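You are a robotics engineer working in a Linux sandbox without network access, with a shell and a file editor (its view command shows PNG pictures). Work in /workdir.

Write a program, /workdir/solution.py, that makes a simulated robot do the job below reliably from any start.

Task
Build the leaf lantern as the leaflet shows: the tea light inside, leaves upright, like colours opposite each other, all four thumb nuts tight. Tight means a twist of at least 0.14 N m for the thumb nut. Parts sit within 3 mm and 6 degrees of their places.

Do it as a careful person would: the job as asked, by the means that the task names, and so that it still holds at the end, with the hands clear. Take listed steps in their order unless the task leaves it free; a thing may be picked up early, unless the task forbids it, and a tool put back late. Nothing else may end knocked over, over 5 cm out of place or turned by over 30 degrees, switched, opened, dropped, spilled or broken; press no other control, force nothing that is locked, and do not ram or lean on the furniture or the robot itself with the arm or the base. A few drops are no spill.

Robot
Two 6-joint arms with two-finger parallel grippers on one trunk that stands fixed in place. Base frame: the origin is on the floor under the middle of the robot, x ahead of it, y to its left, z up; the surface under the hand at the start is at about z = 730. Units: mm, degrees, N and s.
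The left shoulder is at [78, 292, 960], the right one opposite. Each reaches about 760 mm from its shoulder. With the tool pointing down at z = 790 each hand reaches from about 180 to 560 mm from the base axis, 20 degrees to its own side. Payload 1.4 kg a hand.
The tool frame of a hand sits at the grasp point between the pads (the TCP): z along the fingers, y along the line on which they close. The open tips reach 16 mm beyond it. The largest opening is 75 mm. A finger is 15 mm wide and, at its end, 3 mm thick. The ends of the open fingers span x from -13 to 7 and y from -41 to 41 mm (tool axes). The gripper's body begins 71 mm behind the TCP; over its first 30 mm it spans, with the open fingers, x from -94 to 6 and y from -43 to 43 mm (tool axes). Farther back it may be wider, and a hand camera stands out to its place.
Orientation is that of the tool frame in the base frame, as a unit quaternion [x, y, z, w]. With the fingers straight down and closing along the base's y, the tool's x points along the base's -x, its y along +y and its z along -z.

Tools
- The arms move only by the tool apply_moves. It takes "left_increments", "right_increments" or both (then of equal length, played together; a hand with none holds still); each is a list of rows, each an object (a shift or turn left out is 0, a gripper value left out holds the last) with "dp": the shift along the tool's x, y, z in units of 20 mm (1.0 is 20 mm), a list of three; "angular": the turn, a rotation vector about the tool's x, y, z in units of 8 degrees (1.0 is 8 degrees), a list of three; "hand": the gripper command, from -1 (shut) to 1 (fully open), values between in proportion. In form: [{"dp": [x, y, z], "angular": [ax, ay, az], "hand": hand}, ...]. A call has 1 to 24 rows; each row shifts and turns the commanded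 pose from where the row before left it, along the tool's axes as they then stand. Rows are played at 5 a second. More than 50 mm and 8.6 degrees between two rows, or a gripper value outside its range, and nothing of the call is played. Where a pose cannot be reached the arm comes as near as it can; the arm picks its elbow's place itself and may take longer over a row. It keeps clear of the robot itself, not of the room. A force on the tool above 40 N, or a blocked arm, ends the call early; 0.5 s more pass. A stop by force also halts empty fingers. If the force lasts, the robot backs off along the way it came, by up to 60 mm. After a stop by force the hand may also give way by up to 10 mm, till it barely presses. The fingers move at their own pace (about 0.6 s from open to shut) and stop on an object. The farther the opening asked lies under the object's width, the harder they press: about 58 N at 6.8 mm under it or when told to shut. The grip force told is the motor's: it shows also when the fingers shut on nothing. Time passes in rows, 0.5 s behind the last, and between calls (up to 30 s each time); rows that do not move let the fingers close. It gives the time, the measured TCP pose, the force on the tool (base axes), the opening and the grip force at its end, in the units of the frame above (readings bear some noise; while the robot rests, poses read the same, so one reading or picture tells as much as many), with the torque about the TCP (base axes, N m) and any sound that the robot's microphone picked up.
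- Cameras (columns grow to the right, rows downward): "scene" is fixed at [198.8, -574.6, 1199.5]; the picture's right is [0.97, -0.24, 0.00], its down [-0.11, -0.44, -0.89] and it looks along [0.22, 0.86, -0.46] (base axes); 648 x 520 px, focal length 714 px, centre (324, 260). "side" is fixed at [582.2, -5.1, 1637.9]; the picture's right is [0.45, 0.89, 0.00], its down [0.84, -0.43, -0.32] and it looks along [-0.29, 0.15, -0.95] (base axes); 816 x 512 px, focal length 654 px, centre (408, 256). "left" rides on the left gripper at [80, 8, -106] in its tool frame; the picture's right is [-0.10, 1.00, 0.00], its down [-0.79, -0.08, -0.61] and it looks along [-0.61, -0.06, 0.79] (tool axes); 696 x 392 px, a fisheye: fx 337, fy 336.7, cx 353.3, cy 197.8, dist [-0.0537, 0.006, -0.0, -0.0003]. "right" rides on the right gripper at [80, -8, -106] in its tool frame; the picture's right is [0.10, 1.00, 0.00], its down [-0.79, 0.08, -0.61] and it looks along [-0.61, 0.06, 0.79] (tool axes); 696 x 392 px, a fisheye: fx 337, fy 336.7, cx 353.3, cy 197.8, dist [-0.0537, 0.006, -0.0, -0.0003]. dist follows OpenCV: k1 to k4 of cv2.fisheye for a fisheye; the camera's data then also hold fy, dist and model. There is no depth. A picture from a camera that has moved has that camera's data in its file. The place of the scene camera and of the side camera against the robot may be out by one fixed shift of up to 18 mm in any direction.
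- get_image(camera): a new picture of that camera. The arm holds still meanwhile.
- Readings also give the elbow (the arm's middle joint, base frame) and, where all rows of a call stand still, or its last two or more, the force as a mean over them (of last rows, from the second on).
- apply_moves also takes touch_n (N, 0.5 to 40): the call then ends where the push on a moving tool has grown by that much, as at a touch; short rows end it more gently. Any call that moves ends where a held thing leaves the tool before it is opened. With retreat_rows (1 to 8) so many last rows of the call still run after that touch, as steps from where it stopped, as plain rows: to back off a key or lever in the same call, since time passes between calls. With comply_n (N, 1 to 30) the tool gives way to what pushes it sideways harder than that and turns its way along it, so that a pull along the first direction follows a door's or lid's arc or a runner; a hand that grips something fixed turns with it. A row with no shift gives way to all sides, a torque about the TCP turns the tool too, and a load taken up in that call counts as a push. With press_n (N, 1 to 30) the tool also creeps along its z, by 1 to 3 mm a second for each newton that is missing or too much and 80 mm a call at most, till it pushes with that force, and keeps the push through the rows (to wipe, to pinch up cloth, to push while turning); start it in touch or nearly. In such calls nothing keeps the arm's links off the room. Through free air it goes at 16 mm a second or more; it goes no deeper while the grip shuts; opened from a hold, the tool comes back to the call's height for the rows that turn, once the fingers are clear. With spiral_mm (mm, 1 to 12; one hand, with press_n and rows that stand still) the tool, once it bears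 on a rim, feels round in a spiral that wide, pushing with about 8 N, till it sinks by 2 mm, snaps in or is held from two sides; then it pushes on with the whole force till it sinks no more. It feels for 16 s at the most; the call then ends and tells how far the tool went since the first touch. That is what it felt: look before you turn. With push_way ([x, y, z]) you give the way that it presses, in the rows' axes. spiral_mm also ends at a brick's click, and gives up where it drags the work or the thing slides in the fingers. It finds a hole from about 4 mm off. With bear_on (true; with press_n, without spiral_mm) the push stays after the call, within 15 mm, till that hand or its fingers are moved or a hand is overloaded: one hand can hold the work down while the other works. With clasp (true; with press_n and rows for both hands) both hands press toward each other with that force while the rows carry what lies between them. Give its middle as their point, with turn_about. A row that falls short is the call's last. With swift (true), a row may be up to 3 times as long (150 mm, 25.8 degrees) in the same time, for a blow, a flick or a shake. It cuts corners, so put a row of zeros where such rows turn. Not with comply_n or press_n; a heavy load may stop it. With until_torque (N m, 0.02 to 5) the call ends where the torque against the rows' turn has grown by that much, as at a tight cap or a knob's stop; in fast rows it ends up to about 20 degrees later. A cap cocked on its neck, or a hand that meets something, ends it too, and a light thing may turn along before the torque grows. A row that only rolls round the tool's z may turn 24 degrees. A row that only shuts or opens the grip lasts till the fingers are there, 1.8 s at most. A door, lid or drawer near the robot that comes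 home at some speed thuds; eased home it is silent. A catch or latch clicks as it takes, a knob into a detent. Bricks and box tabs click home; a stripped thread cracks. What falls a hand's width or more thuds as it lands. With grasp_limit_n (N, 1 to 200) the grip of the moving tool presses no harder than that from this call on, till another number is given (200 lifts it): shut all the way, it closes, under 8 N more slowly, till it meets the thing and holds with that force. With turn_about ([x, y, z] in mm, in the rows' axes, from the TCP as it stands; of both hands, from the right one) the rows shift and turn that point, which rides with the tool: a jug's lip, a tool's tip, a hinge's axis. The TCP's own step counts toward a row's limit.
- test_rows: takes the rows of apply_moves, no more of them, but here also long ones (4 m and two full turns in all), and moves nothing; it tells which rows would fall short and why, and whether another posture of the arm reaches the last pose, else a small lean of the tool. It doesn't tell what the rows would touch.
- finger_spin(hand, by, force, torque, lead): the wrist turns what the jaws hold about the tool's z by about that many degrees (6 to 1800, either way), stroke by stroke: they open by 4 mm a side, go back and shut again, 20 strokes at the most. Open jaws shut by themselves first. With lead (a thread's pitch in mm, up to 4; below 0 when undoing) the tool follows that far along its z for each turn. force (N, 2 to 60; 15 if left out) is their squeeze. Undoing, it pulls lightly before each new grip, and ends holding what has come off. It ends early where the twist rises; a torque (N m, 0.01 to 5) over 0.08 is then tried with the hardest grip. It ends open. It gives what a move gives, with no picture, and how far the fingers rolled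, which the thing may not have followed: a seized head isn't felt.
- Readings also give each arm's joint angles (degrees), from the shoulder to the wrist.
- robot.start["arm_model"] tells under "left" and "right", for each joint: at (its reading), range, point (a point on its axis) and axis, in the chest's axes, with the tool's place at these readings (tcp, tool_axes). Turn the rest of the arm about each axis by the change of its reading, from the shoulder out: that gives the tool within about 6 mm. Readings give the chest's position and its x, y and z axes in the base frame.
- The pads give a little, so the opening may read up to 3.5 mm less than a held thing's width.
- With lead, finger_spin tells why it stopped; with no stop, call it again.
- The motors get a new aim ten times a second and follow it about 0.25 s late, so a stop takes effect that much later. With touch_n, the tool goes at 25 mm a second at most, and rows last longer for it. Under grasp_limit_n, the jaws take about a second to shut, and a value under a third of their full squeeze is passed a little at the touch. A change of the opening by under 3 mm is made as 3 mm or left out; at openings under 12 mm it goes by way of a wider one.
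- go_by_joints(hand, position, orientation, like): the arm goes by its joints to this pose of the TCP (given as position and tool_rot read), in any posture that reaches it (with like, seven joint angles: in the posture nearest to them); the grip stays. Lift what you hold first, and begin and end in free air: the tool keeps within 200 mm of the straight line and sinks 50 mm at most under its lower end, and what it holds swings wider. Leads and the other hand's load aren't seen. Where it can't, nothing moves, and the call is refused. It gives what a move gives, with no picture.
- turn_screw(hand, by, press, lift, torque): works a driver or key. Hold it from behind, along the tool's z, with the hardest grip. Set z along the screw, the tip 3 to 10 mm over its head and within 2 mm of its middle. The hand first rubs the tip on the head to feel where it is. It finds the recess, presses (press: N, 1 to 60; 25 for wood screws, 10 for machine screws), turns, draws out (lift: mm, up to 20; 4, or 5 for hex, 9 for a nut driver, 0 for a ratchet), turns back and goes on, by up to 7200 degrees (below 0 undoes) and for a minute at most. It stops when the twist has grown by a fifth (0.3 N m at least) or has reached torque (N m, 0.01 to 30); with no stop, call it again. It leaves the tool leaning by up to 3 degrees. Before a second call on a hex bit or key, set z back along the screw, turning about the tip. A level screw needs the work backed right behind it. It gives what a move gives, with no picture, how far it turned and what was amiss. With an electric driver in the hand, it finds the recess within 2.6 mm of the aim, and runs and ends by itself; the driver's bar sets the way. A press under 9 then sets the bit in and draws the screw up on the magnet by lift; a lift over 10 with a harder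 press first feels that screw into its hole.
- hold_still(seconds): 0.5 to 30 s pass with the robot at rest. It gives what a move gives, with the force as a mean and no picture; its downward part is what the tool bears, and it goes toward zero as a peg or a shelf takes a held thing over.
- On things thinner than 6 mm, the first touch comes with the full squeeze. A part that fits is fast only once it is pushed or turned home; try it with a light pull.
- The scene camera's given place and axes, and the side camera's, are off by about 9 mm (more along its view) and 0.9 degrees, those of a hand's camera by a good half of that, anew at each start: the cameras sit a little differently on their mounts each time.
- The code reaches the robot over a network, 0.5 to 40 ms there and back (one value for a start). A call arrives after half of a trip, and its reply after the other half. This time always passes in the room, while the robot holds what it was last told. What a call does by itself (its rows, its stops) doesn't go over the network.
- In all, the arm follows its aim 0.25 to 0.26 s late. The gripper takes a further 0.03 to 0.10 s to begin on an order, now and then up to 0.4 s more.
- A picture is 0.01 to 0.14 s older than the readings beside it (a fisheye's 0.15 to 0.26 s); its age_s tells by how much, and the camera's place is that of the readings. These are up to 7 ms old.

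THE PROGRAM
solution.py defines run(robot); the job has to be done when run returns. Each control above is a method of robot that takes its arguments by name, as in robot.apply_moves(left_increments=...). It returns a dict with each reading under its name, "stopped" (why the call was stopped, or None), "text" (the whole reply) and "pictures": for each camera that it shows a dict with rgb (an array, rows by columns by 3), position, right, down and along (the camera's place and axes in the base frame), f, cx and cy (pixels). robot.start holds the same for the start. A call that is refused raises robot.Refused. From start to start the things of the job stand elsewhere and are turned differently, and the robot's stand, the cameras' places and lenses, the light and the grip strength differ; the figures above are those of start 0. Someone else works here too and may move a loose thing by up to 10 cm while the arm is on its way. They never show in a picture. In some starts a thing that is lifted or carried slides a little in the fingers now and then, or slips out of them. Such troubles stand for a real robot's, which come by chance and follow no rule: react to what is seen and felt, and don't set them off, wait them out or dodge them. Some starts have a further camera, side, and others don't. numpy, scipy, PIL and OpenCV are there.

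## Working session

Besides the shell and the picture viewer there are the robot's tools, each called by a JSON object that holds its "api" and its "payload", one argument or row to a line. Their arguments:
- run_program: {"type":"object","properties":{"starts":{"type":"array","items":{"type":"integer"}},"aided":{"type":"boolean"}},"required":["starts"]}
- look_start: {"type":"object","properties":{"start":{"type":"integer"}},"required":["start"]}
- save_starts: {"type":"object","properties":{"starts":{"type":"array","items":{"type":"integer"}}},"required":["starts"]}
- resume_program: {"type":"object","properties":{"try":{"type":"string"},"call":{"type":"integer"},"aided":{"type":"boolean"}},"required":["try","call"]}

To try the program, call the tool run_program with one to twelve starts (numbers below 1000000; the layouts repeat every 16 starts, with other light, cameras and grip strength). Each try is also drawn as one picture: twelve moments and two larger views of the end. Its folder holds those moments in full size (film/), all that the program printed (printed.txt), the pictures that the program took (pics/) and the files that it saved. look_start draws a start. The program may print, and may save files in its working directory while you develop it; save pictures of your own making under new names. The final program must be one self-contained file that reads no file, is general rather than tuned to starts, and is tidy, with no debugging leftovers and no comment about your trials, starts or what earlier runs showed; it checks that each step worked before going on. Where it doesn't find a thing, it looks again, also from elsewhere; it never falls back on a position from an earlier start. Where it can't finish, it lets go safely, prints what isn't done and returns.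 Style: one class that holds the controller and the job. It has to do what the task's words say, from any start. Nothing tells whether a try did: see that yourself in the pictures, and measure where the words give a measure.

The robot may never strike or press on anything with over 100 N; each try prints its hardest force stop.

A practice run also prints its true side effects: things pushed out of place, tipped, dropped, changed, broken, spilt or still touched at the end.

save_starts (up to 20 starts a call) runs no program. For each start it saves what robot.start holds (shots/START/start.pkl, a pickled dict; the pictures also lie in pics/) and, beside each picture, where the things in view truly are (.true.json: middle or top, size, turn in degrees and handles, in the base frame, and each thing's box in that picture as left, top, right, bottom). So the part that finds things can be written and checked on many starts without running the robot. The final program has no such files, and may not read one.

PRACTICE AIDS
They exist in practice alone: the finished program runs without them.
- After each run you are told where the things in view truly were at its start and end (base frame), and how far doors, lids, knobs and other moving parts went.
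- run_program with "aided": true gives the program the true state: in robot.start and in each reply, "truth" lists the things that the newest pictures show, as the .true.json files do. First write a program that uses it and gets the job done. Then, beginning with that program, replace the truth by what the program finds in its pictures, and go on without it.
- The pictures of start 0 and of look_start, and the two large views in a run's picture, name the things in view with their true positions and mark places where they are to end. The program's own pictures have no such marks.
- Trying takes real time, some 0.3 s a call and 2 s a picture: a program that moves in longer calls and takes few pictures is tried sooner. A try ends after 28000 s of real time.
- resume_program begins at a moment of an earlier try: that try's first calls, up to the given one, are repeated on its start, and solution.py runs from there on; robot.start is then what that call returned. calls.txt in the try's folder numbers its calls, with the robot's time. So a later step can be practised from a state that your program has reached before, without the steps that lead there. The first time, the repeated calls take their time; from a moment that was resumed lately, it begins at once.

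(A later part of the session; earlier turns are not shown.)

```bash
cd /workdir && cat src/g_plan.py src/h_handle.py
```

```text
    # ------------------------------------------------------------------------ choosing how to take a part

    def strain(self, hand, goal, rise, opening, skylines):
        """How awkward it is to come down to this pose from rise mm above; infinite where that can't be done."""
        goals = [shifted(goal, height * Z) for height in (rise, 0)]
        reading = self.reading_for(hand, goal, 1)
        joints = [joints_of(hand, shifted(reading, height * Z)) for height in (rise, 0)]
        margin = min(margin for _, margin in joints)
        if margin < 4 or meets_robot(reading, opening):
            return np.inf
        failures = sum(length(twist_between(goal, barred) / [1, 1, 5, 0.3, 0.3, 0.3]) < 30 for other, barred in self.barred if other == hand)
        roll = joints[1][0][5]
        cramped = [self.headroom(with_motor(gripper_skin(opening), roll), goals, skyline) < 0.5 for skyline in skylines]
        if cramped[0] or failures > 1:
            return np.inf
        sight = np.linspace((goals[0] @ self.arms[hand].mount)[:3, 3], place(goal, PAD), 20)
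        blind = (sight[:, 2] < skylines[1](sight)).any()
        across = max(0, 40 - SIDE[hand] * reading[1, 3]) / 25
        return max(0, 30 - margin) / 4 + abs(roll) / 40 + across + 3 * sum(cramped) + 8 * blind + 8 * failures

    def skylines(self, *without, extra=()):
        return [self.skyline(margin, without, extra=extra) for margin in (1, 3, 6)]

    def seat_pose(self, seat):
        return self.where(seat.parent) @ seat.frame

    def best_turn(self, hand, name, grip, seat, skylines, opening):
        """Strain and pose of the part for the easiest of the like ways in which it can sit in the seat, held with this grip."""
        kind, options = self.parts[name].kind, []
        lean = leaning(kind, grip) if seat.free else None
        for spin in [upright([0, 0, 0], yaw) @ lean for yaw in range(0, 360, 30)] if seat.free else kind.turns:
            frame, strain = self.seat_pose(seat) @ spin, 0.0
            for yaw in range(0, seat.sweep + 1, 30):
                if strain < np.inf:
                    strain = max(strain, self.strain(hand, frame @ upright([0, 0, 0], -yaw) @ grip, seat.hover, opening, skylines))
            options.append((strain, spin))
        return min(options, key=lambda option: option[0])

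    def plan(self, name, target, limit=np.inf, grips=None):
        """The hand and the grip that best take the part from where it is to the target seat; its cost is the limit if none does better."""
        part, kind, skylines = self.parts[name], self.parts[name].kind, self.skylines(name)
        source, best = seat(np.eye(4), hover=kind.rise, parent=name), SimpleNamespace(cost=limit, hand=None)
        held = part.parent in HANDS
        for cost, grip in [(0, inverse(part.local))] if held else sorted(grips or kind.grips, key=lambda entry: entry[0]):
            for hand in [part.parent] if held else HANDS:
                if cost < best.cost:
                    first, spin = (0, np.eye(4)) if held else self.best_turn(hand, name, grip, source, skylines, kind.opening)
                    if cost + first < best.cost:
                        second, last_spin = self.best_turn(hand, name, squared(grip), target, skylines, kind.release)
                        if cost + first + second < best.cost:
                            end = self.seat_pose(target) @ last_spin
                            best = SimpleNamespace(cost=cost + first + second, name=name, hand=hand, grip=spin @ grip, end=end, goal=end @ squared(grip))
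        return best

    def plan_righting(self, name):
        """How to take a part that has fallen over: from above, with the fingers slanted toward its foot as far as may be."""
        kind, skylines, options = self.parts[name].kind, self.skylines(name), []
        flips = [np.eye(4), pose(POST_HEIGHT * Z, turn(X * 180))][:1 + (name in POSTS)]
        for flip, spin, tilt in product(flips, kind.turns, range(-175, 180, 5)):
            frame = self.where(name) @ flip @ spin
            tool = frame @ grip(kind.waist, tilt)
            if tool[2, 2] < -0.6 and abs(tool[2, 1]) < (0.14 if kind.small else 0.72) and (kind.small or abs(tilt) < 85):
                lift = max(0, 1.5 - self.headroom(gripper_skin(kind.opening), [tool], skylines[0]))
                tool = shifted(tool, lift * Z)
                options += [SimpleNamespace(cost=abs(tilt - 10) / 4 + lift / 2 + self.strain(hand, tool, kind.rise, kind.opening, skylines),
                                            hand=hand, frame=frame, grip=inverse(frame) @ tool) for hand in HANDS if lift < 9]
        spots = list(islice(self.free_spots(name), 20))
        for option in sorted(options, key=lambda option: option.cost):
            if option.cost < np.inf and any(self.best_turn(option.hand, name, option.grip, spot, skylines, kind.release)[0] < 12 for spot in spots):
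                return option
        self.lose(name, "lies where no hand can take it")

    def ease(self, name, frame, skylines):
        """The least cost of taking the part from this pose."""
        kind, best = self.parts[name].kind, np.inf
        for cost, grip in sorted(kind.grips, key=lambda entry: entry[0]):
            for hand in HANDS:
                if cost < best:
                    best = min(best, cost + self.best_turn(hand, name, grip, seat(frame, hover=kind.rise, parent=None), skylines, kind.opening)[0])
        return best

    def lookout(self, hand, work):
        """A pose from which the hand can watch the lantern, across the line of sight of the other one at work there."""
        skylines, best = [self.skyline(margin) for margin in (8, 15)], (np.inf, None)
        sight = unit((work[0] @ self.arms[OTHER[hand]].mount)[:2, 2])
        for distance in (190, 220, 260):
            for bearing in SIDE[hand] * np.arange(60, 166, 15):
                way = turn(Z * bearing) @ X
                goal = pointing(self.where("base")[:3, 3] + distance * way + (130 + 0.35 * distance) * Z, bearing + 180, 30)
                cost = distance / 15 + 12 * (way[:2] @ sight) ** 2 - 3 * (length(goal[:3, 3] - self.where(hand)[:3, 3]) < 12)
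                cost += self.strain(hand, goal, 0, 75, skylines)
                if cost < best[0] and self.gaps(hand, [goal], work).min() > 36:
                    best = (cost, goal)
        return best[1]

    def plan_strokes(self, name, pinned):
        """How one hand can turn a nut in long and easy strokes; if pinned, while the other one's fingertips hold the roof down.

        A stroke is a whole number of the nut's eight flats."""
        axis, skylines, best = self.rod_axis(name, NUT_DOWN + 1.5), self.skylines(name), SimpleNamespace(cost=np.inf)
        yaws = np.arange(0, 360, 15)
        for hand in HANDS:
            pins = [(tilt / 10 + self.strain(OTHER[hand], pin, 20, 0, skylines), pin)
                    for spot in PIN_SPOTS if pinned and length(place(self.where("base"), spot) - axis[:3, 3]) > 100
                    for tilt in (10, 25, 40) for yaw in yaws[::2] for pin in [self.where("base") @ pose(spot) @ grip_above(2.5, tilt, yaw)]]
            pins = [(cost, pin) for cost, pin in pins if cost < np.inf] + [(40, self.true_pose(OTHER[hand], mirrored(OTHER[hand], *REST)))]
            for tilt in (0, 10, 20, 30):
                grip = grip_above(NUT_GRIP, tilt)
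                goals = [axis @ upright([0, 0, 0], yaw) @ grip for yaw in yaws]
                gaps = self.gaps(hand, goals, [pin for _, pin in pins], (34, 0))
                strains = np.c_[[self.strain(hand, goal, 20, 34, skylines) for goal in goals]] + np.where(gaps < 12, np.inf, np.maximum(35 - gaps, 0) / 5)
                for flats in (1, 2, 3, 4):
                    costs = np.max([np.roll(strains, k, 0) for k in range(3 * flats + 1)], 0) + [cost for cost, _ in pins] + tilt / 10 + 30 / flats
                    first, choice = np.unravel_index(costs.argmin(), costs.shape)
                    if costs.min() < best.cost:
                        best = SimpleNamespace(cost=costs.min(), name=name, hand=hand, grip=grip, first=yaws[first], last=yaws[first] - 45 * flats,
                                               pin=pins[choice][1] if choice < len(pins) - 1 else None, anchor=axis[:3, 3], pull=0)
        if best.cost == np.inf:
            raise self.Trouble("no hand can turn the thumb nut there")
        return best

    # ------------------------------------------------------------------------ choosing where to work

    def lane(self, site):
        """The strip of board over which the base slides between its mat and the site."""
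        return np.vstack([place(frame, np.c_[rectangle(66, 66), np.full(4, 15)]) for frame in (pose(MAT), self.where("base"), site)])

    def surroundings(self, name, site):
        """Skylines as they will be when the part's turn comes."""
        lantern = place(pose(MAT) if name == "dome" else site, np.c_[rectangle(66, 66), np.full(4, 135)])
        return self.skylines(name, "base", extra=[lantern])

    def in_lane(self, names, site):
        """Which of these things stand in the way of the base."""
        lane = self.skyline(10, self.parts, extra=[self.lane(site)])
        return [name for name in names if lane(place(self.where(name), skin(self.parts[name].form))).max() > 5]

    def loose(self):
        return [name for name in ("light", *NUTS, "dome") if name in self.parts and not self.parts[name].parent]

    def choose_site(self):
        """Where the lantern can be built with the least trouble: the panes need it within close reach of the hands."""
        base, home, best = self.parts["base"], self.where("base"), (np.inf, None)
        spots = [place(self.where("platform"), [x, y, BOARD_TOP]) for x in (415, 395, 375) for y in range(-40, 61, 20)]
        for site in [home, *(pose(spot * [1, 1, 0]) for spot in spots)]:
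            if site is not home and (self.in_lane(["room", "roof", *POSTS, *PANES], site) or site[0, 3] < 72 - BOARD[0]):
                continue
            cost = (site is not home) * (8 + 4 * len(self.in_lane(self.loose(), site)) + length(site[:3, 3] - home[:3, 3]) / 50)
            base.local = site
            for place_for_pane in PANE_SEATS:
                cost += self.plan(PANES[1], place_for_pane, best[0] - cost).cost if cost < best[0] else 0
            base.local = home
            if cost < best[0]:
                best = (cost, site)
        if best[1] is None:
            raise self.Trouble("there is no place where the hands reach all round the lantern")
        return best[1]

    def free_spots(self, name):
        """Seats on the board for a part that is to be put down, the handiest first."""
        part = self.parts[name]
        if name in PANES:
            others = [self.where(other)[:3, 3] for other in PANES if other in self.parts and other != name]
            yield from (slot for slot in RACK_SLOTS if all(length(slot.frame[:3, 3] - other) > 20 for other in others))
            return
        radius = length(part.kind.skin[:, :2]).max()
        taken, ground = self.skyline(int(radius) + 22, [name], extra=[self.lane(self.site)]), self.skyline(int(radius), self.parts)
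        spots = np.mgrid[radius + 12 - BOARD[0]:BOARD[0] - radius:16, radius + 12 - BOARD[1]:BOARD[1] - radius:16, 0:1].reshape(3, -1).T
        spots = spots[(taken(spots) < 1.5) & (ground(spots) == 0)]
        handy = length(place(inverse(self.where("platform")), spots)[:, :2] - [350, 0])
        spots = spots[np.argsort(length(spots - self.where(name)[:3, 3]) + handy)]
        while len(spots):
            yield seat(upright(spots[0], yaw_of(self.where(name))), hover=part.kind.lift, parent=None, free=True)
            spots = spots[length(spots - spots[0]) > 30]

    def plan_aside(self, name, onward=None):
        """A free spot for the part, and the plan for taking it there. From there it is easily taken, to the onward seat if one is given."""
        part, later, best = self.parts[name], self.surroundings(name, self.site), (np.inf, None, None)
        for count, spot in enumerate(self.free_spots(name)):
            if count > (5 if best[0] < np.inf else 40):
                break
            plan = self.plan(name, spot, best[0])
            if plan.hand:
                self.parts[name] = SimpleNamespace(**dict(vars(part), local=upright(spot.frame[:3, 3], yaw_of(plan.end)), parent=None))
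                cost = plan.cost + (self.plan(name, onward, best[0] - plan.cost).cost if onward else self.ease(name, self.where(name), later))
                self.parts[name] = part
                if cost < best[0] - 0.01:
                    best = (cost, plan, spot)
        return best[1:]

    # ------------------------------------------------------------------------ taking and putting

    def stand_by(self, hand, work):
        """Sets the hand to watch the lantern, if there is a place for it clear of the other one's work."""
        goal, self.arms[hand].watching = self.lookout(hand, work), False
        if goal is not None:
            self.travel(hand, goal, 75)
            self.arms[hand].watching = True

    def watch(self, hand, name, reaches=(6, 3, 2), give=1.0, doubt=0.0):
        """A look at the part and at the lantern. Returns whether the part is seen where it is thought to be.

        A held part of which less than the share doubt fits is also sought where it may have slid to."""
        part, base = self.parts[name], self.parts["base"]
        near = length((self.where(name) - self.where("base"))[:2, 3]) < 120
        views = [self.snap(other) for other in ([hand, OTHER[hand]] if near and self.arms[OTHER[hand]].watching else [hand])]
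        names = list(dict.fromkeys([name, *self.family("base")]))
        before = part.local
        self.study(views, names, reaches, {name: give * np.array(part.slack)})
        share, marks = self.agreement("base")
        if share < 0.6 and marks > 60 and not base.parent:
            guesses = [nudged(base.local, [*shift, 0, 0, yaw]) for yaw in (0, -6, 6) for shift in [(0, 0, 0), *(7 * circle(4))]]
            found = self.candidates([self.freeze(copy(view)) for view in views], self.lantern_stance(), base.local[:3, 3], 120, 120)
            guesses += [upright([*frame[:2, 3], base.local[2, 3]], yaw_of(base.local) + wrap(yaw_of(frame) - yaw_of(base.local), 90))
                        for _, frame in found[:4]]
            self.regain(views, "base", guesses)
            self.study(views, names)
        if not part.parent and name in PANES and self.agreement(name)[0] < 0.85:
            self.regain(views, name, swayed(before if part.rest is None else part.rest, 1, 3, 5), 0.04)
            self.study(views, names)
        elif not part.parent and name != "base" and self.agreement(name)[0] < 0.6:
            if self.regain(views, name, [shifted(before, shift) for shift in [0, *(3 * circle(6)), *(7 * circle(8))]]):
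                part.rest = None
            self.study(views, names)
        elif part.slack is ON_ROD and self.agreement(name)[0] < 0.6:
            self.regain(views, name, [shifted(before, shift) for shift in 1.2 * circle(5)])
            self.study(views, names)
        if part.parent in HANDS and self.agreement(name)[0] < doubt and (len(views) > 1 or name not in PANES):
            down = inverse(self.where(hand))[:3, :3] @ -Z
            guesses = [pose(PAD + drop * down, turn(angle * Y)) @ pose(-PAD) @ part.local for drop in (0, -4, 4, 8, 13) for angle in (0, -7, 7, -15, 15)]
            self.regain(views, name, guesses, 0.04, 0.78 if part.form.dark else 0.6)
            self.study(views, names)
        return self.agreement(name)[0] > 0.45

    def lantern_stance(self):
        return KINDS["lantern" if "roof" in self.family("base") else "base"].stance

    def steer(self, hand, goal, within=0.7):
        """Short moves until the readings put the hand at the goal. Returns whether any was needed."""
        for count in range(4):
            error = twist_between(goal, self.where(hand))
            if length(error[:3] * np.sqrt(1 - 0.9 * goal[2, :3] ** 2)) < within and length(error[3:]) < 1.2 * within:
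                break
            self.correct(hand, goal, 0.8 if length(error) < 4 else 1.0)
            lead = length((self.arms[hand].aim - self.reading(hand))[:2, 3])
            if self.reply[hand + "_force"][2] > 8 or lead > (25 if self.arms[hand].load == "base" else 14):
                self.bar(hand, goal, "is held up by something")
        return count > 0

    def approach(self, hand, goal, opening, name):
        """Travels to a pose over the part. Where other things stand close by, it ends higher and comes down by sight."""
        top = shifted(goal, self.clear_height(hand, goal, opening, name) * Z)
        self.travel(hand, top, opening)
        if top[2, 3] > goal[2, 3]:
            self.watch(hand, "base", (10, 6, 3, 2))
            self.steer(hand, top, 2.5)
            self.correct(hand, goal, pace=15)

    def close_on(self, hand, name, squeeze=FULL_SQUEEZE):
        kind = self.parts[name].kind
        self.arms[hand].release = kind.release
        self.set_opening(hand, 0, grasp_limit_n=squeeze)
        if not -min(3, 0.6 * kind.width) < self.width(hand) - kind.width < (4.5 if squeeze == FULL_SQUEEZE else 7):
            self.lose(name, "was not between the fingers")

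    def reach_for(self, hand, name, grip):
        """Brings the open fingers round the part by sight."""
        kind = self.parts[name].kind
        self.make_room(hand, [self.where(name) @ grip])
        self.approach(hand, shifted(self.where(name) @ grip, kind.rise * Z), kind.opening, name)
        for share, give, reaches in ((1, 3, (12, 6, 3, 2)), (0.45, 1, (6, 3, 2))):
            if share < 1:
                self.correct(hand, shifted(self.where(name) @ grip, share * kind.rise * Z))
            if not self.watch(hand, name, reaches, give):
                if self.agreement(name)[1] < 8:
                    self.bar(hand, self.where(name) @ grip, f"does not see the {kind.title}")
                self.lose(name, "is not where it was")
        self.correct(hand, self.where(name) @ grip, pace=12)
        self.watch(hand, name)
        self.steer(hand, self.where(name) @ grip, 1.0)

    def pick(self, hand, name, grip):
        """Grips the part where it is seen, and lifts it.

        A pane that only a slanted hand reaches would jam in its slot: it is pinched lightly and kept upright until it is out."""
        part, arm = self.parts[name], self.arms[hand]
        if arm.load == name:
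            return
        self.reach_for(hand, name, grip)
        self.handled = name
        part.haunts.append(lying(part.parent, part.local, part.slack, part.rest))
        askew, frame = name in PANES and abs(grip[2, 1]) > 0.03, self.where(name)
        taken = inverse(frame) @ self.where(hand)
        self.close_on(hand, name, PINCH if askew else FULL_SQUEEZE)
        part.rest = None
        if not askew:
            self.watch(hand, name)
            taken = inverse(self.where(name)) @ self.where(hand)
        part.parent, part.local = hand, inverse(centred(taken, name in POSTS + PANES))
        part.slack, arm.load, arm.held_width = IN_GRIP, name, min(self.width(hand), part.kind.width)
        if askew:
            for height in (0, 0, 6, 12, 18, 26, part.kind.lift):
                self.correct(hand, upright(frame[:3, 3] + height * Z, yaw_of(frame)) @ taken)
            self.set_opening(hand, 0, grasp_limit_n=FULL_SQUEEZE)
        else:
            self.run_rows(hand, [shifted(arm.aim, part.kind.lift * Z)], pace=15, rest=2)
        self.watch(hand, name, give=2, doubt=0.6)

    def offset(self, name, seat):
        """How far the part is from the seat, along the axes of what bears that."""
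        return (self.where(name) - self.seat_pose(seat))[:3, 3] @ self.where(seat.parent)[:3, :3]

    def over(self, name, seat, shift):
        """Pose of the hand that has its part so far from the seat."""
        return self.where(seat.parent) @ shifted(seat.frame, shift) @ inverse(self.parts[name].local)

    def line_up(self, hand, name, seat, shift, within=0.7):
        """Brings the held part there by sight."""
        for attempt in range(4):
            if not self.steer(hand, self.over(name, seat, shift), within) and attempt:
                break
            self.watch(hand, name, doubt=0.8)

    def insert(self, hand, name, seat):
        """Lowers the held part into its seat. Returns the seat, turned as the part now sits in it."""
        part = self.parts[name]
        strain, spin = self.best_turn(hand, name, inverse(part.local), seat, self.skylines(name), part.kind.release)
        seat = copy(seat)
        seat.frame = seat.frame @ spin
        part.haunts += [seated(seat)] if seat.entry else []
        top = seat.hover + self.clear_height(hand, self.over(name, seat, seat.hover * Z), self.width(hand))
        work = [self.over(name, seat, height * Z) for height in (0, seat.hover, top)]
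        self.make_room(hand, work)
        self.travel(hand, work[2])
        if seat.parent and not self.arms[OTHER[hand]].watching:
            self.stand_by(OTHER[hand], work)
            self.travel(hand, work[2])
        self.watch(hand, name, (10, 6, 3, 2), 2, 0.95)
        self.steer(hand, self.over(name, seat, top * Z), 4)
        for trial in [(0, 0, 0), (0, 0, 0), *(0.8 * circle(5))]:
            self.line_up(hand, name, seat, trial + (seat.entry + 3) * Z, 0.7 if seat.entry else 2)
            push = self.offset(name, seat)[2] - max(seat.entry - 6, -2)
            self.run_rows(hand, [shifted(self.arms[hand].aim, -push * Z)], pace=3)
            self.watch(hand, name)
            offset = self.offset(name, seat)
            if offset[2] < max(seat.entry - 3, 1.7) and (length(offset[:2]) < 1.8 or not seat.sweep):
                break
            self.go(hand, self.over(name, seat, (seat.entry + 5) * Z))
        else:
            self.bar(hand, work[0], f"does not get the {part.kind.title} in")
        for height in (80, 45, 18, 6, -2, -2):
            if height < min(seat.entry - 8, self.offset(name, seat)[2] - 3.5):
                self.correct(hand, self.over(name, seat, height * Z), pace=8 if height > 0 else 3, touch_n=16)
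                self.watch(hand, name)
                if self.offset(name, seat)[2] > height + 8:
                    break
        if self.offset(name, seat)[2] > (1.8 if seat.parent else 3.5) or seat.entry and length(self.offset(name, seat)[:2]) > 5:
            self.bar(hand, work[0], f"does not get the {part.kind.title} right down")
        return seat

    def let_go(self, hand, name, seat):
        """Opens the fingers, draws the hand out, and sees where the part has stayed."""
        part, self.arms[hand].load = self.parts[name], None
        self.attach(name, seat.parent)
        if seat.entry:
            part.slack, part.rest = SEATED, seat.frame
        elif lean_of(part.local) < 30:
            part.slack = TIPPED if name == "base" else FLAT
            part.local = upright([*part.local[:2, 3], 0 if seat.free else seat.frame[2, 3]], yaw_of(part.local))
        self.set_opening(hand, part.kind.release)
        self.back_off(hand)
        if lean_of(part.local) >= 30 or not self.watch(hand, name, (8, 4, 2)):
            self.lose(name, "has not stayed as it was put")

    def back_off(self, hand):
        height = self.clear_height(hand, self.where(hand), self.width(hand))
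        if height:
            self.go(hand, shifted(self.where(hand), height * Z), pace=20)

    def take_fallen(self, name):
        part, plan = self.parts[name], self.plan_righting(name)
        part.local, part.rest, part.slack = plan.frame, plan.frame, PROPPED / 2
        self.pick(plan.hand, name, plan.grip)
        self.back_off(plan.hand)

    def set_aside(self, name, onward=None):
        """Stands a part on a free spot, from where it is easily taken."""
        plan, spot = self.plan_aside(name, onward)
        if not plan and not self.parts[name].parent:
            self.take_fallen(name)
            plan, spot = self.plan_aside(name, onward)
        if not plan:
            raise self.Trouble(f"there is no place to put the {self.parts[name].kind.title} down")
        self.pick(plan.hand, name, plan.grip)
        self.let_go(plan.hand, name, self.insert(plan.hand, name, spot))

    def fetch(self, names, seat):
        """Takes whichever of these parts goes best to the seat; by way of a free spot where no grip suits both ends."""
        for _ in range(3):
            best = SimpleNamespace(cost=np.inf, hand=None)
            names = [self.handled] if self.handled in names else names
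            for name in names:
                best = min(best, self.plan(name, seat, best.cost), key=lambda plan: plan.cost)
            if best.hand:
                work = [shifted(best.goal, share * seat.hover * Z) for share in (0, 0.5, 1)]
                self.stand_by(OTHER[best.hand], work + [shifted(self.where(best.name) @ best.grip, height * Z) for height in (0, 60)])
                self.pick(best.hand, best.name, best.grip)
                return best.hand, best.name
            self.set_aside(min(names, key=lambda name: self.ease(name, self.where(name), self.skylines(name))), seat)
        raise self.Trouble(f"no hand can take the {self.parts[names[0]].kind.title} to its place")

    def drag_base(self, site):
        """Slides the bare base toward the site by the rod that lags most, until the base has swung too far round behind it."""
        base, target = self.parts["base"], seat(site, hover=30, parent=None)
        way = unit((site - base.local)[:3, 3] * [1, 1, 0])
        costs = np.array([cost - way @ (place(site, tool[:3, 3]) / 3 - place(base.local, tool[:3, 3]) / 4.5) for cost, tool in base.kind.grips])
        lags = [(cost, tool) for cost, (_, tool) in zip(costs - costs.min(), base.kind.grips)]
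        plan = self.plan("base", target, grips=lags)
        if not plan.hand:
            raise self.Trouble("no hand can move the base")
        self.make_room(plan.hand, [plan.goal])
        self.reach_for(plan.hand, "base", plan.grip)
        self.close_on(plan.hand, "base")
        base.slack, goal, swung = TIPPED, self.where(plan.hand), abs(yaw_of(base.local) - yaw_of(site))
        for _ in range(30):
            step = (site - base.local)[:3, 3] * [1, 1, 0]
            if length(step) < 4 or abs(yaw_of(base.local) - yaw_of(site)) > max(9, swung + 3):
                break
            goal, before = shifted(goal, step * min(1, 14 / length(step))), self.where(plan.hand)
            self.correct(plan.hand, goal, pace=8)
            base.local = shifted(base.local, (self.where(plan.hand) - before)[:3, 3] * [1, 1, 0])
            self.watch(plan.hand, "base", (14, 8, 4, 2), 4)
        self.let_go(plan.hand, "base", target)

    def carry_lantern(self, site):
        """Carries the closed lantern by its collar, just clear of the board, to the site."""
        base, target = self.parts["base"], seat(site, hover=30, parent=None)
        plan = self.plan("base", target)
        if not plan.hand:
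            raise self.Trouble("no hand can move the lantern")
        self.make_room(plan.hand, [plan.goal])
        self.pick(plan.hand, "base", plan.grip)
        start = upright([*self.where("base")[:2, 3], 0], yaw_of(self.where("base")))
        count = int(length(twist_between(start, site)) / 40) + 1
        for step in range(count):
            frame = shifted(between(start, site, (step + 1) / count), base.kind.lift * Z)
            self.correct(plan.hand, frame @ inverse(base.local), pace=8, swing=3)
            self.watch(plan.hand, "base")
        self.line_up(plan.hand, "base", target, 4 * Z, 0.9)
        self.put_lantern_down(plan.hand)
        self.stand_by(OTHER[plan.hand], [plan.goal, self.where(plan.hand)])
        self.watch(plan.hand, "base")

    def put_lantern_down(self, hand):
        self.run_rows(hand, [shifted(self.arms[hand].aim, -(self.where("base")[2, 3] + 4) * Z)], pace=3)
        self.let_go(hand, "base", seat(pose(MAT), parent=None))
```

```bash
cd /workdir && cat src/e_find.py src/f_survey.py src/i_nuts.py src/z_run.py
```

```text
    # ------------------------------------------------------------------------ finding things

    def plan_view(self, view, frame, half_x, half_y, cell):
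        """The picture laid onto the level plane of the frame, and where that plane can be seen."""
        xs, ys = np.arange(-half_x, half_x + cell / 2, cell), np.arange(-half_y, half_y + cell / 2, cell)
        grid = np.stack(np.broadcast_arrays(xs[:, None], ys, 0.0), -1)
        pixels = project(view.lens, place(inverse(self.eye(view)) @ frame, grid)).astype(np.float32)
        seen = cv2.remap(view.inside.astype(np.uint8), pixels, None, cv2.INTER_NEAREST) > 0
        return SimpleNamespace(rgb=cv2.remap(view.rgb, pixels, None, cv2.INTER_LINEAR), inside=seen, pixels=pixels, grid=grid, cell=cell, frame=frame)

    @staticmethod
    def materials(view):
        """Where a view shows wood, the green mat, black, white or brass, judged against the wood."""
        red, green, blue = np.moveaxis(2.2 * np.log(cv2.GaussianBlur(view.rgb, (0, 0), 0.7) + 4), -1, 0)
        tones = np.stack([green, green - red, blue - green], -1)
        warm = view.inside & (tones[..., 1] < -0.2) & (view.rgb[..., 0] > 100)
        if warm.sum() < 50:
            warm = np.ones_like(warm)
        level, greener, bluer = np.moveaxis(tones - np.median(tones[warm], 0), -1, 0)
        kinds = {"wood": (level > -0.8) & (np.abs(greener) < 0.25) & (np.abs(bluer) < 0.5),
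                 "mat": (level < -0.7) & (greener > 0.22) & (bluer < 0.45),
                 "black": (level < -1.3) & (greener > 0.15) & (bluer >= 0.45) | (level < -2.4) & (bluer > 0.1),
                 "white": (level > -0.6) & (greener > 0.15) & (bluer > 0.25) | (level > 0.55) & (bluer > 0.1),
                 "brass": (bluer < -0.35) & (greener < 0.3)}
        return {kind: (found & view.inside).astype(np.float32) for kind, found in kinds.items()}

    @staticmethod
    def best_square(plan, layers, yaws):
        """The place and yaw at which square bands (map, from, to) are best filled, and how well."""
        reach = int(1.42 * max(outer for _, _, outer in layers) / plan.cell)
        offsets = np.stack(np.meshgrid(*[np.arange(-reach, reach + 1) * plan.cell] * 2, indexing="ij"), -1)
        best = (-1.0, None)
        for yaw in yaws:
            distance = np.abs(offsets @ turn(Z * yaw)[:2, :2]).max(-1)
            score = 1.0
            for layer, inner, outer in layers:
                band = ((distance >= inner) & (distance < outer)).astype(np.float32)
                filled, seen = (cv2.filter2D(image, -1, band / band.sum(), borderType=cv2.BORDER_CONSTANT)
                                for image in (layer, plan.inside.astype(np.float32)))
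                score = score * np.maximum(filled, 0) / (seen + 0.15) * 1.15
            cell = np.unravel_index(score.argmax(), score.shape)
            if score[cell] > best[0]:
                best = (score[cell], plan.frame @ upright(plan.grid[cell], yaw))
        return best

    def spot_board(self, view):
        """Score and pose of the board, as far as the pose of the view's hand is right."""
        plan = self.plan_view(self.freeze(copy(view)), self.arms[view.hand].stand @ upright([450, 0, BOARD_TOP]), 300, 400, 4)
        kinds = self.materials(plan)
        score, middle = self.best_square(plan, [(kinds["mat"] + kinds["black"], 0, 70), (kinds["mat"], 70, 93), (kinds["wood"], 100, 120)],
                                         range(-20, 21, 4))
        return score, middle @ pose(-MAT * [1, 1, 0])

    def edge_map(self, views, frame, half_x, half_y):
        """Edges that the views agree on in the level plane of the frame, as complex numbers of twice their direction."""
        total, weights = 0j, 0.3
        for view in views:
            plan = self.plan_view(view, frame, half_x, half_y, CELL)
            detail = np.minimum(np.minimum(*(length(np.gradient(plan.pixels, axis=axis)) for axis in (0, 1))), 1.5)
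            along_x, along_y = np.gradient(cv2.GaussianBlur(np.log(plan.rgb + 15), (0, 0), 0.8), axis=(0, 1))
            slope = along_x + 1j * along_y
            weight = plan.inside * detail ** 2
            total = total + weight * (slope ** 2).sum(-1) / ((np.abs(slope) ** 2).sum(-1) + 0.05 ** 2)
            weights = weights + weight
        return total / weights, plan.grid

    def candidates(self, views, stance, centre, half_x, half_y):
        """Scores and poses, best first, at which a part might stand upright within that area."""
        edges, grid = self.edge_map(views, pose([*centre[:2], stance.height]), half_x + stance.radius, half_y + stance.radius)
        size = int(stance.radius / CELL) + 2
        scores = []
        for yaw in stance.yaws:
            points, tangents = (stance.edges[:, k:k + 3] @ turn(Z * yaw).T for k in (0, 3))
            stencil = np.zeros((2 * size + 1,) * 2, complex)
            np.add.at(stencil, tuple((points[:, :2] / CELL + size).round().astype(int).T), -(tangents @ [1, 1j, 0]) ** 2 / len(points))
            scores.append(sum(cv2.filter2D(np.float32(share(edges)), -1, share(stencil), borderType=cv2.BORDER_CONSTANT) for share in (np.real, np.imag)))
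        score, yaw = np.max(scores, 0), np.array(stance.yaws)[np.argmax(scores, 0)]
        peaks = np.argwhere((score == cv2.dilate(score, np.ones((9, 9)))) & (score > 0.2))
        found = [(score[i, j], upright(grid[i, j] + [*centre[:2], 0], yaw[i, j])) for i, j in peaks]
        return sorted(found, key=lambda entry: -entry[0])

    def evidence(self, view, material):
        """For each pixel: 1 where it shows this material on no known thing of it, -1 where nothing of it can be, else 0."""
        shows = self.materials(view)[material] > 0
        known = [name for name in self.parts if name not in HANDS]
        alike = [name for name in known if (self.parts[name].kind or KINDS["base"]).material == material and name != "room"]
        return np.float32(shows & ~self.silhouette(view, alike, 2)) - (~shows & view.inside & ~self.silhouette(view, known, 0))

    def fallen(self, kind, views):
        """Poses, best first, in which a part that has fallen anyhow would show its colour where the views do."""
        chance, ground = np.random.default_rng(0), self.skyline(0)
        maps = [cv2.GaussianBlur(self.evidence(view, kind.material), (0, 0), 1.2) for view in views]
        body = kind.skin[::len(kind.skin) // 150 + 1] - kind.middle

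        def weight(points):
            total = 0
            for view, evidence in zip(views, maps):
                cells = np.clip(project(view.lens, place(inverse(view.eye), points)).round().astype(int), 0, np.array(evidence.shape[::-1]) - 1)
                total = total + np.minimum(*(factor * evidence[cells[..., 1], cells[..., 0]] for factor in (1, 2)))
            return total

        def rested(trials):
            """Places, rotations and scores for rows of x, y, yaw, lean and spin, each let down onto what stands there."""
            rotations = Rotation.from_euler("ZXZ", trials[:, 2:], degrees=True).as_matrix().transpose(0, 2, 1)
            places = trials[:, None, :3] * [1, 1, 0]
            points = places + (body - unit(body)) @ rotations
            places[:, 0, 2] = (ground(points) - (body @ rotations)[..., 2]).max(1)
            return places[:, 0], rotations.transpose(0, 2, 1), weight(places + (kind.paint - kind.middle) @ rotations).mean(1)

        cells = np.mgrid[-BOARD[0] - 40:BOARD[0] + 60:4, -BOARD[1] - 60:BOARD[1] + 60:4, TABLE + 2:160:4].reshape(3, -1).T
        cells = cells[cells[:, 2] > ground(cells)]
        odds = np.maximum(weight(cells) - 1.2, 0) ** 3
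        if not odds.any():
            return []
        count, free = 5000, not kind.small
        trials = np.c_[chance.choice(cells[:, :2], count, p=odds / odds.sum()), chance.uniform(0, 360, count), chance.choice(kind.leans, count), np.zeros(count)]
        trials[::2, 3:] += free * chance.uniform(-1, 1, (count // 2, 2)) * [70, 20]
        trials[:, :2] -= Rotation.from_euler("ZXZ", trials[:, 2:], degrees=True).apply(chance.choice(kind.paint - kind.middle, count))[:, :2]
        scores = rested(trials)[2]
        for kept, rounds, step in ((1500, 8, 8), (500, 16, 4), (200, 30, 2)):
            order = np.argsort(-scores)[:kept]
            trials, scores = trials[order], scores[order]
            for _ in range(rounds):
                others = trials + step * chance.normal(size=(kept, 5)) * (chance.random((kept, 5)) < 0.5) * [0.7, 0.7, 1, free, 2 * free]
                better = (found := rested(others)[2]) > scores
                trials[better], scores[better] = others[better], found[better]
        frames = []
        for middle, rotation, score in sorted(zip(*rested(trials)), key=lambda entry: -entry[2]):
            frame = pose(middle, rotation) @ pose(-kind.middle)
            ends = place(frame, kind.middle + [[0, 0, -25], [0, 0, 25]])
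            if score > 0.3 * scores.max() and all(length(ends - other).max() > 9 for other, _ in frames):
                frames.append((ends, frame))
        return [frame for _, frame in frames[:24]]

    def settle(self, kind, frame):
        """Pose and slack of a part found in this pose: laid flat, where it is nearly so and on level ground."""
        lean = min(kind.leans, key=lambda lean: abs(lean - lean_of(frame)))
        axis = np.cross(Z, frame[:3, 2]) if 0 < lean < 180 else frame[:3, 0]
        rotation = turn(Z * np.degrees(np.arctan2(axis[1], axis[0]))) @ turn(X * lean)
        flat = pose(place(frame, kind.middle), rotation) @ pose(-kind.middle)
        points = place(flat, kind.skin)
        heights = self.skyline(0)(points[points[:, 2] < points[:, 2].min() + 1])
        if abs(lean - lean_of(frame)) < 4 and np.ptp(heights) == 0 and abs(points[:, 2].min() - heights[0]) < 10:
            return lying(None, shifted(flat, (heights[0] - points[:, 2].min()) * Z), (FLAT.reshape(2, 3) @ np.abs(rotation)).ravel())
        return lying(None, frame, PROPPED)

    def locate(self, name, views, anyhow=True):
        """Looks for a missing part in these views: where it has been, upright on the table, and lying anyhow. Returns whether it is found."""
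        part, kind, taken = self.missing[name], self.missing[name].kind, self.skyline(2)
        frames = [frame for _, frame in self.candidates(views, kind.stance, [0, 0], *(BOARD + 25)) if taken(frame[:3, 3]) < 5] if kind.stance else []
        frames = frames[:4] + (self.fallen(kind, views) if anyhow else [])
        twins = [self.where(other)[:3, 3] for other in self.parts if self.parts[other].kind is kind]
        guesses = [(0.12, haunt) for haunt in part.haunts if all(length((self.where(haunt["parent"]) @ haunt["local"])[:3, 3] - twin) > 15 for twin in twins)]
        guesses += [(0, self.settle(kind, frame)) for frame in frames]
        shows, self.parts[name], best = [self.materials(view)[kind.material] for view in views], part, (0.45, None)
        for bonus, guess in guesses:
            vars(part).update(guess)
            doubt = carried_spread(pose(kind.middle), np.multiply(part.slack, [3, 3, 3, 6, 6, 6]))
            self.fit(views, {name: (part.local, doubt)}, [name], (6, 4, 3, 2, 2))
            sights = [self.in_sight(view, place(self.where(name), kind.paint), name) for view in views]
            colours = np.concatenate([image[tuple(pixels[shown].round().astype(int).T[::-1])] for image, (pixels, shown) in zip(shows, sights)])
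            score = part.support * part.marks / (part.marks + 8) * min(1, colours.sum() / (0.7 * len(colours) + 5)) + bonus
            if score > best[0]:
                best = (score, dict(guess, local=part.local, rest=part.local if part.slack is PROPPED else part.rest))
        if best[1] is None:
            del self.parts[name]
            return False
        vars(part).update(best[1])
        del self.missing[name]
        return True

    def lose(self, name, reason):
        """Notes that a part's place is no longer known."""
        part = self.parts[name]
        if name == "base":
            vars(part).update(lying(None, upright([*self.where(name)[:2, 3], 0.5], yaw_of(self.where(name))), TIPPED))
        else:
            part.haunts += [] if part.parent in HANDS else [lying(part.parent, part.local, part.slack, part.rest)]
            part.lost_at = place(self.where(name), part.kind.middle)
            self.missing[name] = self.parts.pop(name)
        raise self.Trouble(f"the {part.kind.title} {reason}")

    def viewpoints(self, point):
        """Hands and poses to look from: first round about the point, then all over the table."""
        skylines, near = [self.skyline(margin, floor=40) for margin in (10, 15)], []
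        for bearing in (180, 100, 260, 140, 220):
            way = turn(Z * bearing) @ X
            options = [(self.strain(hand, goal, 0, 75, skylines), hand, goal) for hand in HANDS for distance, tilt in ((70, 0), (120, 12), (190, 28))
                       for goal in [pointing([*point[:2], 165] + distance * way, bearing + 180, tilt)]]
            cost, hand, goal = min(options, key=lambda option: option[0])
            if cost < np.inf:
                near.append((hand, goal))
        return near + [(hand, self.true_pose(hand, mirrored(hand, *vantage))) for hand in HANDS for vantage in VANTAGES]

    def view_from(self, hand, goal):
        self.travel(hand, goal, 75)
        view = self.snap(hand)
        self.study([view], ["base"], (10, 6, 3, 2))
        return self.freeze(view)

    def search(self, name):
        """Looks for a missing part from one place after another."""
        views = []
        for hand, goal in self.viewpoints(self.missing[name].lost_at):
            with suppress(self.Trouble):
                views.append(self.view_from(hand, goal))
                if len(views) % 4 == 0 and self.locate(name, views):
                    return
        raise self.Trouble(f"the {self.missing[name].kind.title} is nowhere to be seen")

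    def redness(self, name, views):
        """How much redder than green the leaf on a pane looks."""
        points, total, weights = place(self.where(name), [[x, 0, z] for x in range(-18, 19, 3) for z in range(36, 76, 3)]), 0.0, 1e-9
        for view in views:
            normal = self.where(name)[:3, 1]
            facing = unit(self.eye(view)[:3, 3] - points[0]) @ normal
            pixels, shown = self.in_sight(view, points + 2 * np.sign(facing) * normal)
            red, green, _ = view.rgb[tuple(pixels[shown].round().astype(int).T[::-1])].T
            total, weights = total + facing ** 2 * ((red - green) / (red + green + 20)).sum(), weights + facing ** 2 * shown.sum()
        return total / weights

    # ------------------------------------------------------------------------ getting to know the place

    def calibrate_camera(self, hand, views):
        """Finds how the camera sits on the hand from the fingers, the only thing that stays dark in all views."""
        view = self.develop(hand, dict(views[0].lens, rgb=np.max([view.rgb for view in views], 0)))
        self.arms[hand].mount = inverse(self.reading(hand)) @ camera_pose(views[-1].lens)
        parts, self.parts = self.parts, {}
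        self.add(hand, shape([]), np.eye(4))
        self.add("fingers", shape([("edge", parts[hand].form.edges)], dark=True), np.eye(4), hand)
        fingers, best = self.parts["fingers"], (0.0, None)
        for shift in product((0, -7, 7), repeat=3):
            fingers.local = pose(shift)
            self.fit([view], {"fingers": (np.eye(4), np.diag(np.square([3.5] * 3 + [0.35] * 3)))}, ["fingers"], (25, 16, 8, 4, 2))
            if fingers.support > best[0] + 0.01:
                best = (fingers.support, fingers.local)
        self.parts = parts
        if best[0] > 0.8:
            self.arms[hand].mount = inverse(best[1]) @ self.arms[hand].mount
        return best[0] > 0.8

    def lay_out(self, board):
        """Makes this pose of the board the origin of the job's frame."""
        for arm in self.arms.values():
            arm.stand = inverse(board) @ arm.stand
        self.note(self.reply)
        self.add("board", board_shape(), np.eye(4))
        self.add("room", room_shape(), np.eye(4))
        self.add("platform", platform_shape(), inverse(board))
        self.add("base", base_shape(), pose(MAT), slack=FLAT)
        for k in range(4):
            self.add(f"post{k}", post_shape(), pose([-50, 150 + 55 * k, 0]), slack=[0.5, 0.5, 0.05, 0.2, 0.2, 1.5])
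            self.add(f"pane{k}", pane_shape(), RACK_SLOTS[k].frame, slack=[1.5, 0.7, 0.05, 3, 0.05, 0.7])
            for part in (self.parts[f"post{k}"], self.parts[f"pane{k}"]):
                part.rest = part.local
                part.haunts = [lying(None, frame, part.slack, part.rest) for frame in swayed(part.rest, 3)]
        for name in ("roof", "dome", "light", *NUTS):
            self.add(name, KINDS[name.rstrip("0123")].form, np.eye(4))
            self.missing[name] = self.parts.pop(name)

    def lock_on(self, view):
        """Fits a view whose pose is still rough. Returns whether the board fits."""
        hand, landmarks = view.hand, ["board", "base", *(f"post{k}" for k in range(4))]
        prior = self.expected(hand)
        best = (0.0, prior[0])
        for start in (prior[0], inverse(self.spot_board(view)[1]) @ prior[0]):
            for reaches in ((24, 16, 10, 6), ()):
                self.parts[hand].local = start
                if reaches:
                    self.fit([view], {hand: prior}, ["board"], reaches)
                self.fit([view], {hand: prior}, landmarks, (12, 8, 5, 3, 2))
                agreement = sum(self.parts[name].support * self.parts[name].marks for name in landmarks)
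                if agreement > best[0] and self.parts["board"].support > 0.7:
                    best = (agreement, self.parts[hand].local)
        self.parts[hand].local = best[1]
        if best[0] > 60:
            self.fit([view], {hand: prior}, landmarks, (2,))
            self.learn(hand, *prior)
        return best[0] > 60

    def get_bearings(self, hand, shots):
        """Finds where the arm stands against the board from pairs of a reply and a view. Returns the views that fit."""
        self.note(shots[-1][0])
        if not self.calibrate_camera(hand, [view for _, view in shots]):
            return []
        views = []
        if "board" not in self.parts:
            spotted = []
            for reply, view in shots:
                self.note(reply)
                spotted.append(self.spot_board(view))
            self.lay_out(max(spotted, key=lambda entry: entry[0])[1])
        for last in (False, True):
            self.arms[hand].spread = np.diag(ARM_DOUBT ** 2) / (9 if last else 1)
            for reply, view in shots:
                self.note(reply)
                if self.lock_on(view) and last:
                    views.append(self.freeze(copy(view)))
                    self.parts["platform"].local = self.arms[hand].stand
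        return views

    def survey(self):
        """Calibrates both hands, and finds the board and all that lies on it."""
        shots = {hand: [] for hand in HANDS}
        for hand in HANDS:
            self.run_rows(hand, [mirrored(hand, *REST)], 75)
        for vantages in (VANTAGES[:7], VANTAGES[7:]):
            views = {}
            for hand in HANDS:
                for vantage in vantages:
                    self.run_rows(hand, [mirrored(hand, *vantage)])
                    shots[hand].append((self.reply, self.snap(hand)))
                views[hand] = self.get_bearings(hand, shots[hand])
                self.run_rows(hand, [mirrored(hand, *REST)])
            if min(map(len, views.values())) >= 4:
                views = views["left"] + views["right"]
                if all([self.locate(name, views, False) for name in list(self.missing)]) or len(shots["left"]) == len(VANTAGES):
                    self.study(views, ["base", *POSTS, *PANES], (10, 6, 3, 2))
                    self.red = set(sorted(PANES, key=lambda name: self.redness(name, views))[2:])
                    return
        raise self.Trouble("the cameras on the hands do not find the work board")

    # ------------------------------------------------------------------------ turning the nuts

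    def rod_axis(self, name, height=None):
        """A frame on the rod that bears the nut, square with the base, at the nut's foot or at that height."""
        x, y, z = self.parts[name].local[:3, 3]
        return self.where("base") @ pose([50 * np.sign(x), 50 * np.sign(y), height or max(z, NUT_DOWN + 1.5)])

    def on_nut(self, plan, yaw):
        """Pose of the hand on the nut. In the course of a stroke it draws the lantern back by as much as that has crept."""
        return shifted(self.rod_axis(plan.name), (plan.first - yaw) * plan.pull) @ upright([0, 0, 0], yaw) @ plan.grip

    def round_rod(self, plan, first, last, step):
        """Aims that take the hand round the nut from the first yaw to the last."""
        return [self.reading_for(plan.hand, self.on_nut(plan, yaw)) for yaw in np.linspace(first, last, int(abs(last - first) / step) + 2)]

    def stroke(self, plan, first, last, press=2):
        """Turns the gripped nut, with the command press mm too low. Returns the twist beyond what is read while it runs free."""
        part, twists = self.parts[plan.name], self.twists[plan.name]
        self.run_rows(plan.hand, [shifted(aim, -press * Z) for aim in self.round_rod(plan, first, last, 12)], rest=2, swing=12.4, swift=True)
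        self.turned[plan.name] += (first - last) / 360
        part.local = pose([*50 * np.sign(part.local[:2, 3]), max(part.local[2, 3] - PITCH * (first - last) / 360, NUT_DOWN)], part.local[:3, :3])
        twists.append(self.reply[plan.hand + "_torque"][2])
        return twists[-1] - np.median(twists)

    def take_nut(self, plan, look=True):
        """Closes the fingers on a nut that is on its rod."""
        if look:
            if not self.watch(plan.hand, plan.name, (10, 6, 3, 2)) and self.turned[plan.name] < 2:
                self.lose(plan.name, "is not on its rod")
            if length(twist_between(self.on_nut(plan, plan.first), self.where(plan.hand))[:3]) > 6:
                self.correct(plan.hand, self.on_nut(plan, plan.first), pace=12)
                self.watch(plan.hand, plan.name)
        plan.pull = np.clip(plan.anchor - self.rod_axis(plan.name)[:3, 3], -4, 4) * [1, 1, 0] / (plan.first - plan.last)
        self.steer(plan.hand, self.on_nut(plan, plan.first), 1.4)
        self.set_opening(plan.hand, 0, grasp_limit_n=FULL_SQUEEZE if plan.pin is None else NUT_SQUEEZE)
        if abs(self.width(plan.hand) - self.parts[plan.name].kind.width) > 3:
            self.bar(plan.hand, self.on_nut(plan, plan.first), "has missed the thumb nut")

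    def leave_nut(self, plan, yaw):
        """Takes the push and the twist off the nut, and opens the fingers."""
        self.go(plan.hand, self.on_nut(plan, yaw + 2), rest=0)
        self.set_opening(plan.hand, self.arms[plan.hand].release)

    def start_nut(self, hand, name, seat):
        """Gives the nut that has just been set on its rod a first turn, and leaves it there."""
        part, yaw = self.parts[name], yaw_of(seat.frame)
        plan = SimpleNamespace(name=name, hand=hand, grip=inverse(part.local), first=yaw, pull=0)
        vars(part).update(seated(seat))
        self.twists[name], self.turned[name], self.arms[hand].load = [], 0.0, None
        self.stroke(plan, yaw, yaw - seat.sweep, 3)
        self.leave_nut(plan, yaw - seat.sweep)
        if not self.watch(hand, name):
            self.lose(name, "has not stayed on its rod")
        self.back_off(hand)

    def pin_down(self, hand, pin):
        """Presses the closed fingertips on the roof, so that the lantern does not turn with a nut."""
        spot, self.arms[hand].release = inverse(self.where("base")) @ pin, 0
        self.watch(hand, "roof", (8, 4, 2))
        self.steer(hand, self.where("base") @ spot, 2.5)
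        self.run_rows(hand, [shifted(self.arms[hand].aim, -9 * Z)], pace=4)
        for _ in range(3):
            if self.reply[hand + "_force"][2] < 9:
                self.run_rows(hand, [shifted(self.arms[hand].aim, -3 * Z)])

    def come_to_nut(self, name, pinned):
        """Brings one hand over the nut, and the other one onto the roof or out of the way. Returns the plan for the strokes."""
        plan = self.plan_strokes(name, pinned)
        hand, helper = plan.hand, OTHER[plan.hand]
        self.arms[hand].release, self.arms[helper].watching = 34, False
        above = shifted(self.on_nut(plan, plan.first), 25 * Z)
        self.make_room(hand, [self.on_nut(plan, yaw) for yaw in np.linspace(plan.first, plan.last, 5)], 34)
        self.travel(hand, above, 34)
        if plan.pin is not None:
            self.travel(helper, shifted(plan.pin, 20 * Z), 0, clearance=4)
            self.travel(hand, above, 34, clearance=4)
            self.pin_down(helper, plan.pin)
        return plan

    def swing_back(self, plan, yaw):
        self.run_rows(plan.hand, self.round_rod(plan, yaw, plan.first, 14), swing=15, swift=True)

    def run_down(self, name):
        """Runs a nut down its rod in long strokes, until it is near the roof."""
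        if self.turned[name] > FREE_TURNS - 0.1:
            return
        plan = self.come_to_nut(name, False)
        while True:
            self.take_nut(plan)
            last = max(plan.last, plan.first - 360 * (FREE_TURNS - self.turned[name]))
            if self.stroke(plan, plan.first, last) > 0.15:
                self.turned[name] = FREE_TURNS
            self.leave_nut(plan, last)
            if self.turned[name] > FREE_TURNS - 0.1:
                return self.back_off(plan.hand)
            self.swing_back(plan, last)

    def tighten(self, name):
        """Turns a nut on in small steps, feeling the twist after each, until it is tight."""
        plan = self.come_to_nut(name, True)
        press, felt = 11 if plan.pin is None else 2, [0.0]
        for count in range(int(4 * 360 / (plan.first - plan.last))):
            self.take_nut(plan, count % 2 == 0 or plan.pin is None)
            yaw, tight = plan.first, False
            while yaw > plan.last and not tight:
                step = min(9 if felt[-1] < 0.2 else 3, yaw - plan.last)
                felt.append(self.stroke(plan, yaw, yaw - step, press))
                yaw, tight = yaw - step, felt[-1] > 1.3 * TIGHT or min(felt[-2:]) > TIGHT or min(felt[-5:]) > 0.8 * TIGHT
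            self.leave_nut(plan, yaw)
            if tight:
                for hand in HANDS:
                    self.back_off(hand)
                self.watch(plan.hand, name)
                return
            self.swing_back(plan, yaw)
        raise self.Trouble("the thumb nut does not come tight")


def run(robot):
    LanternBuilder(robot).work()
```

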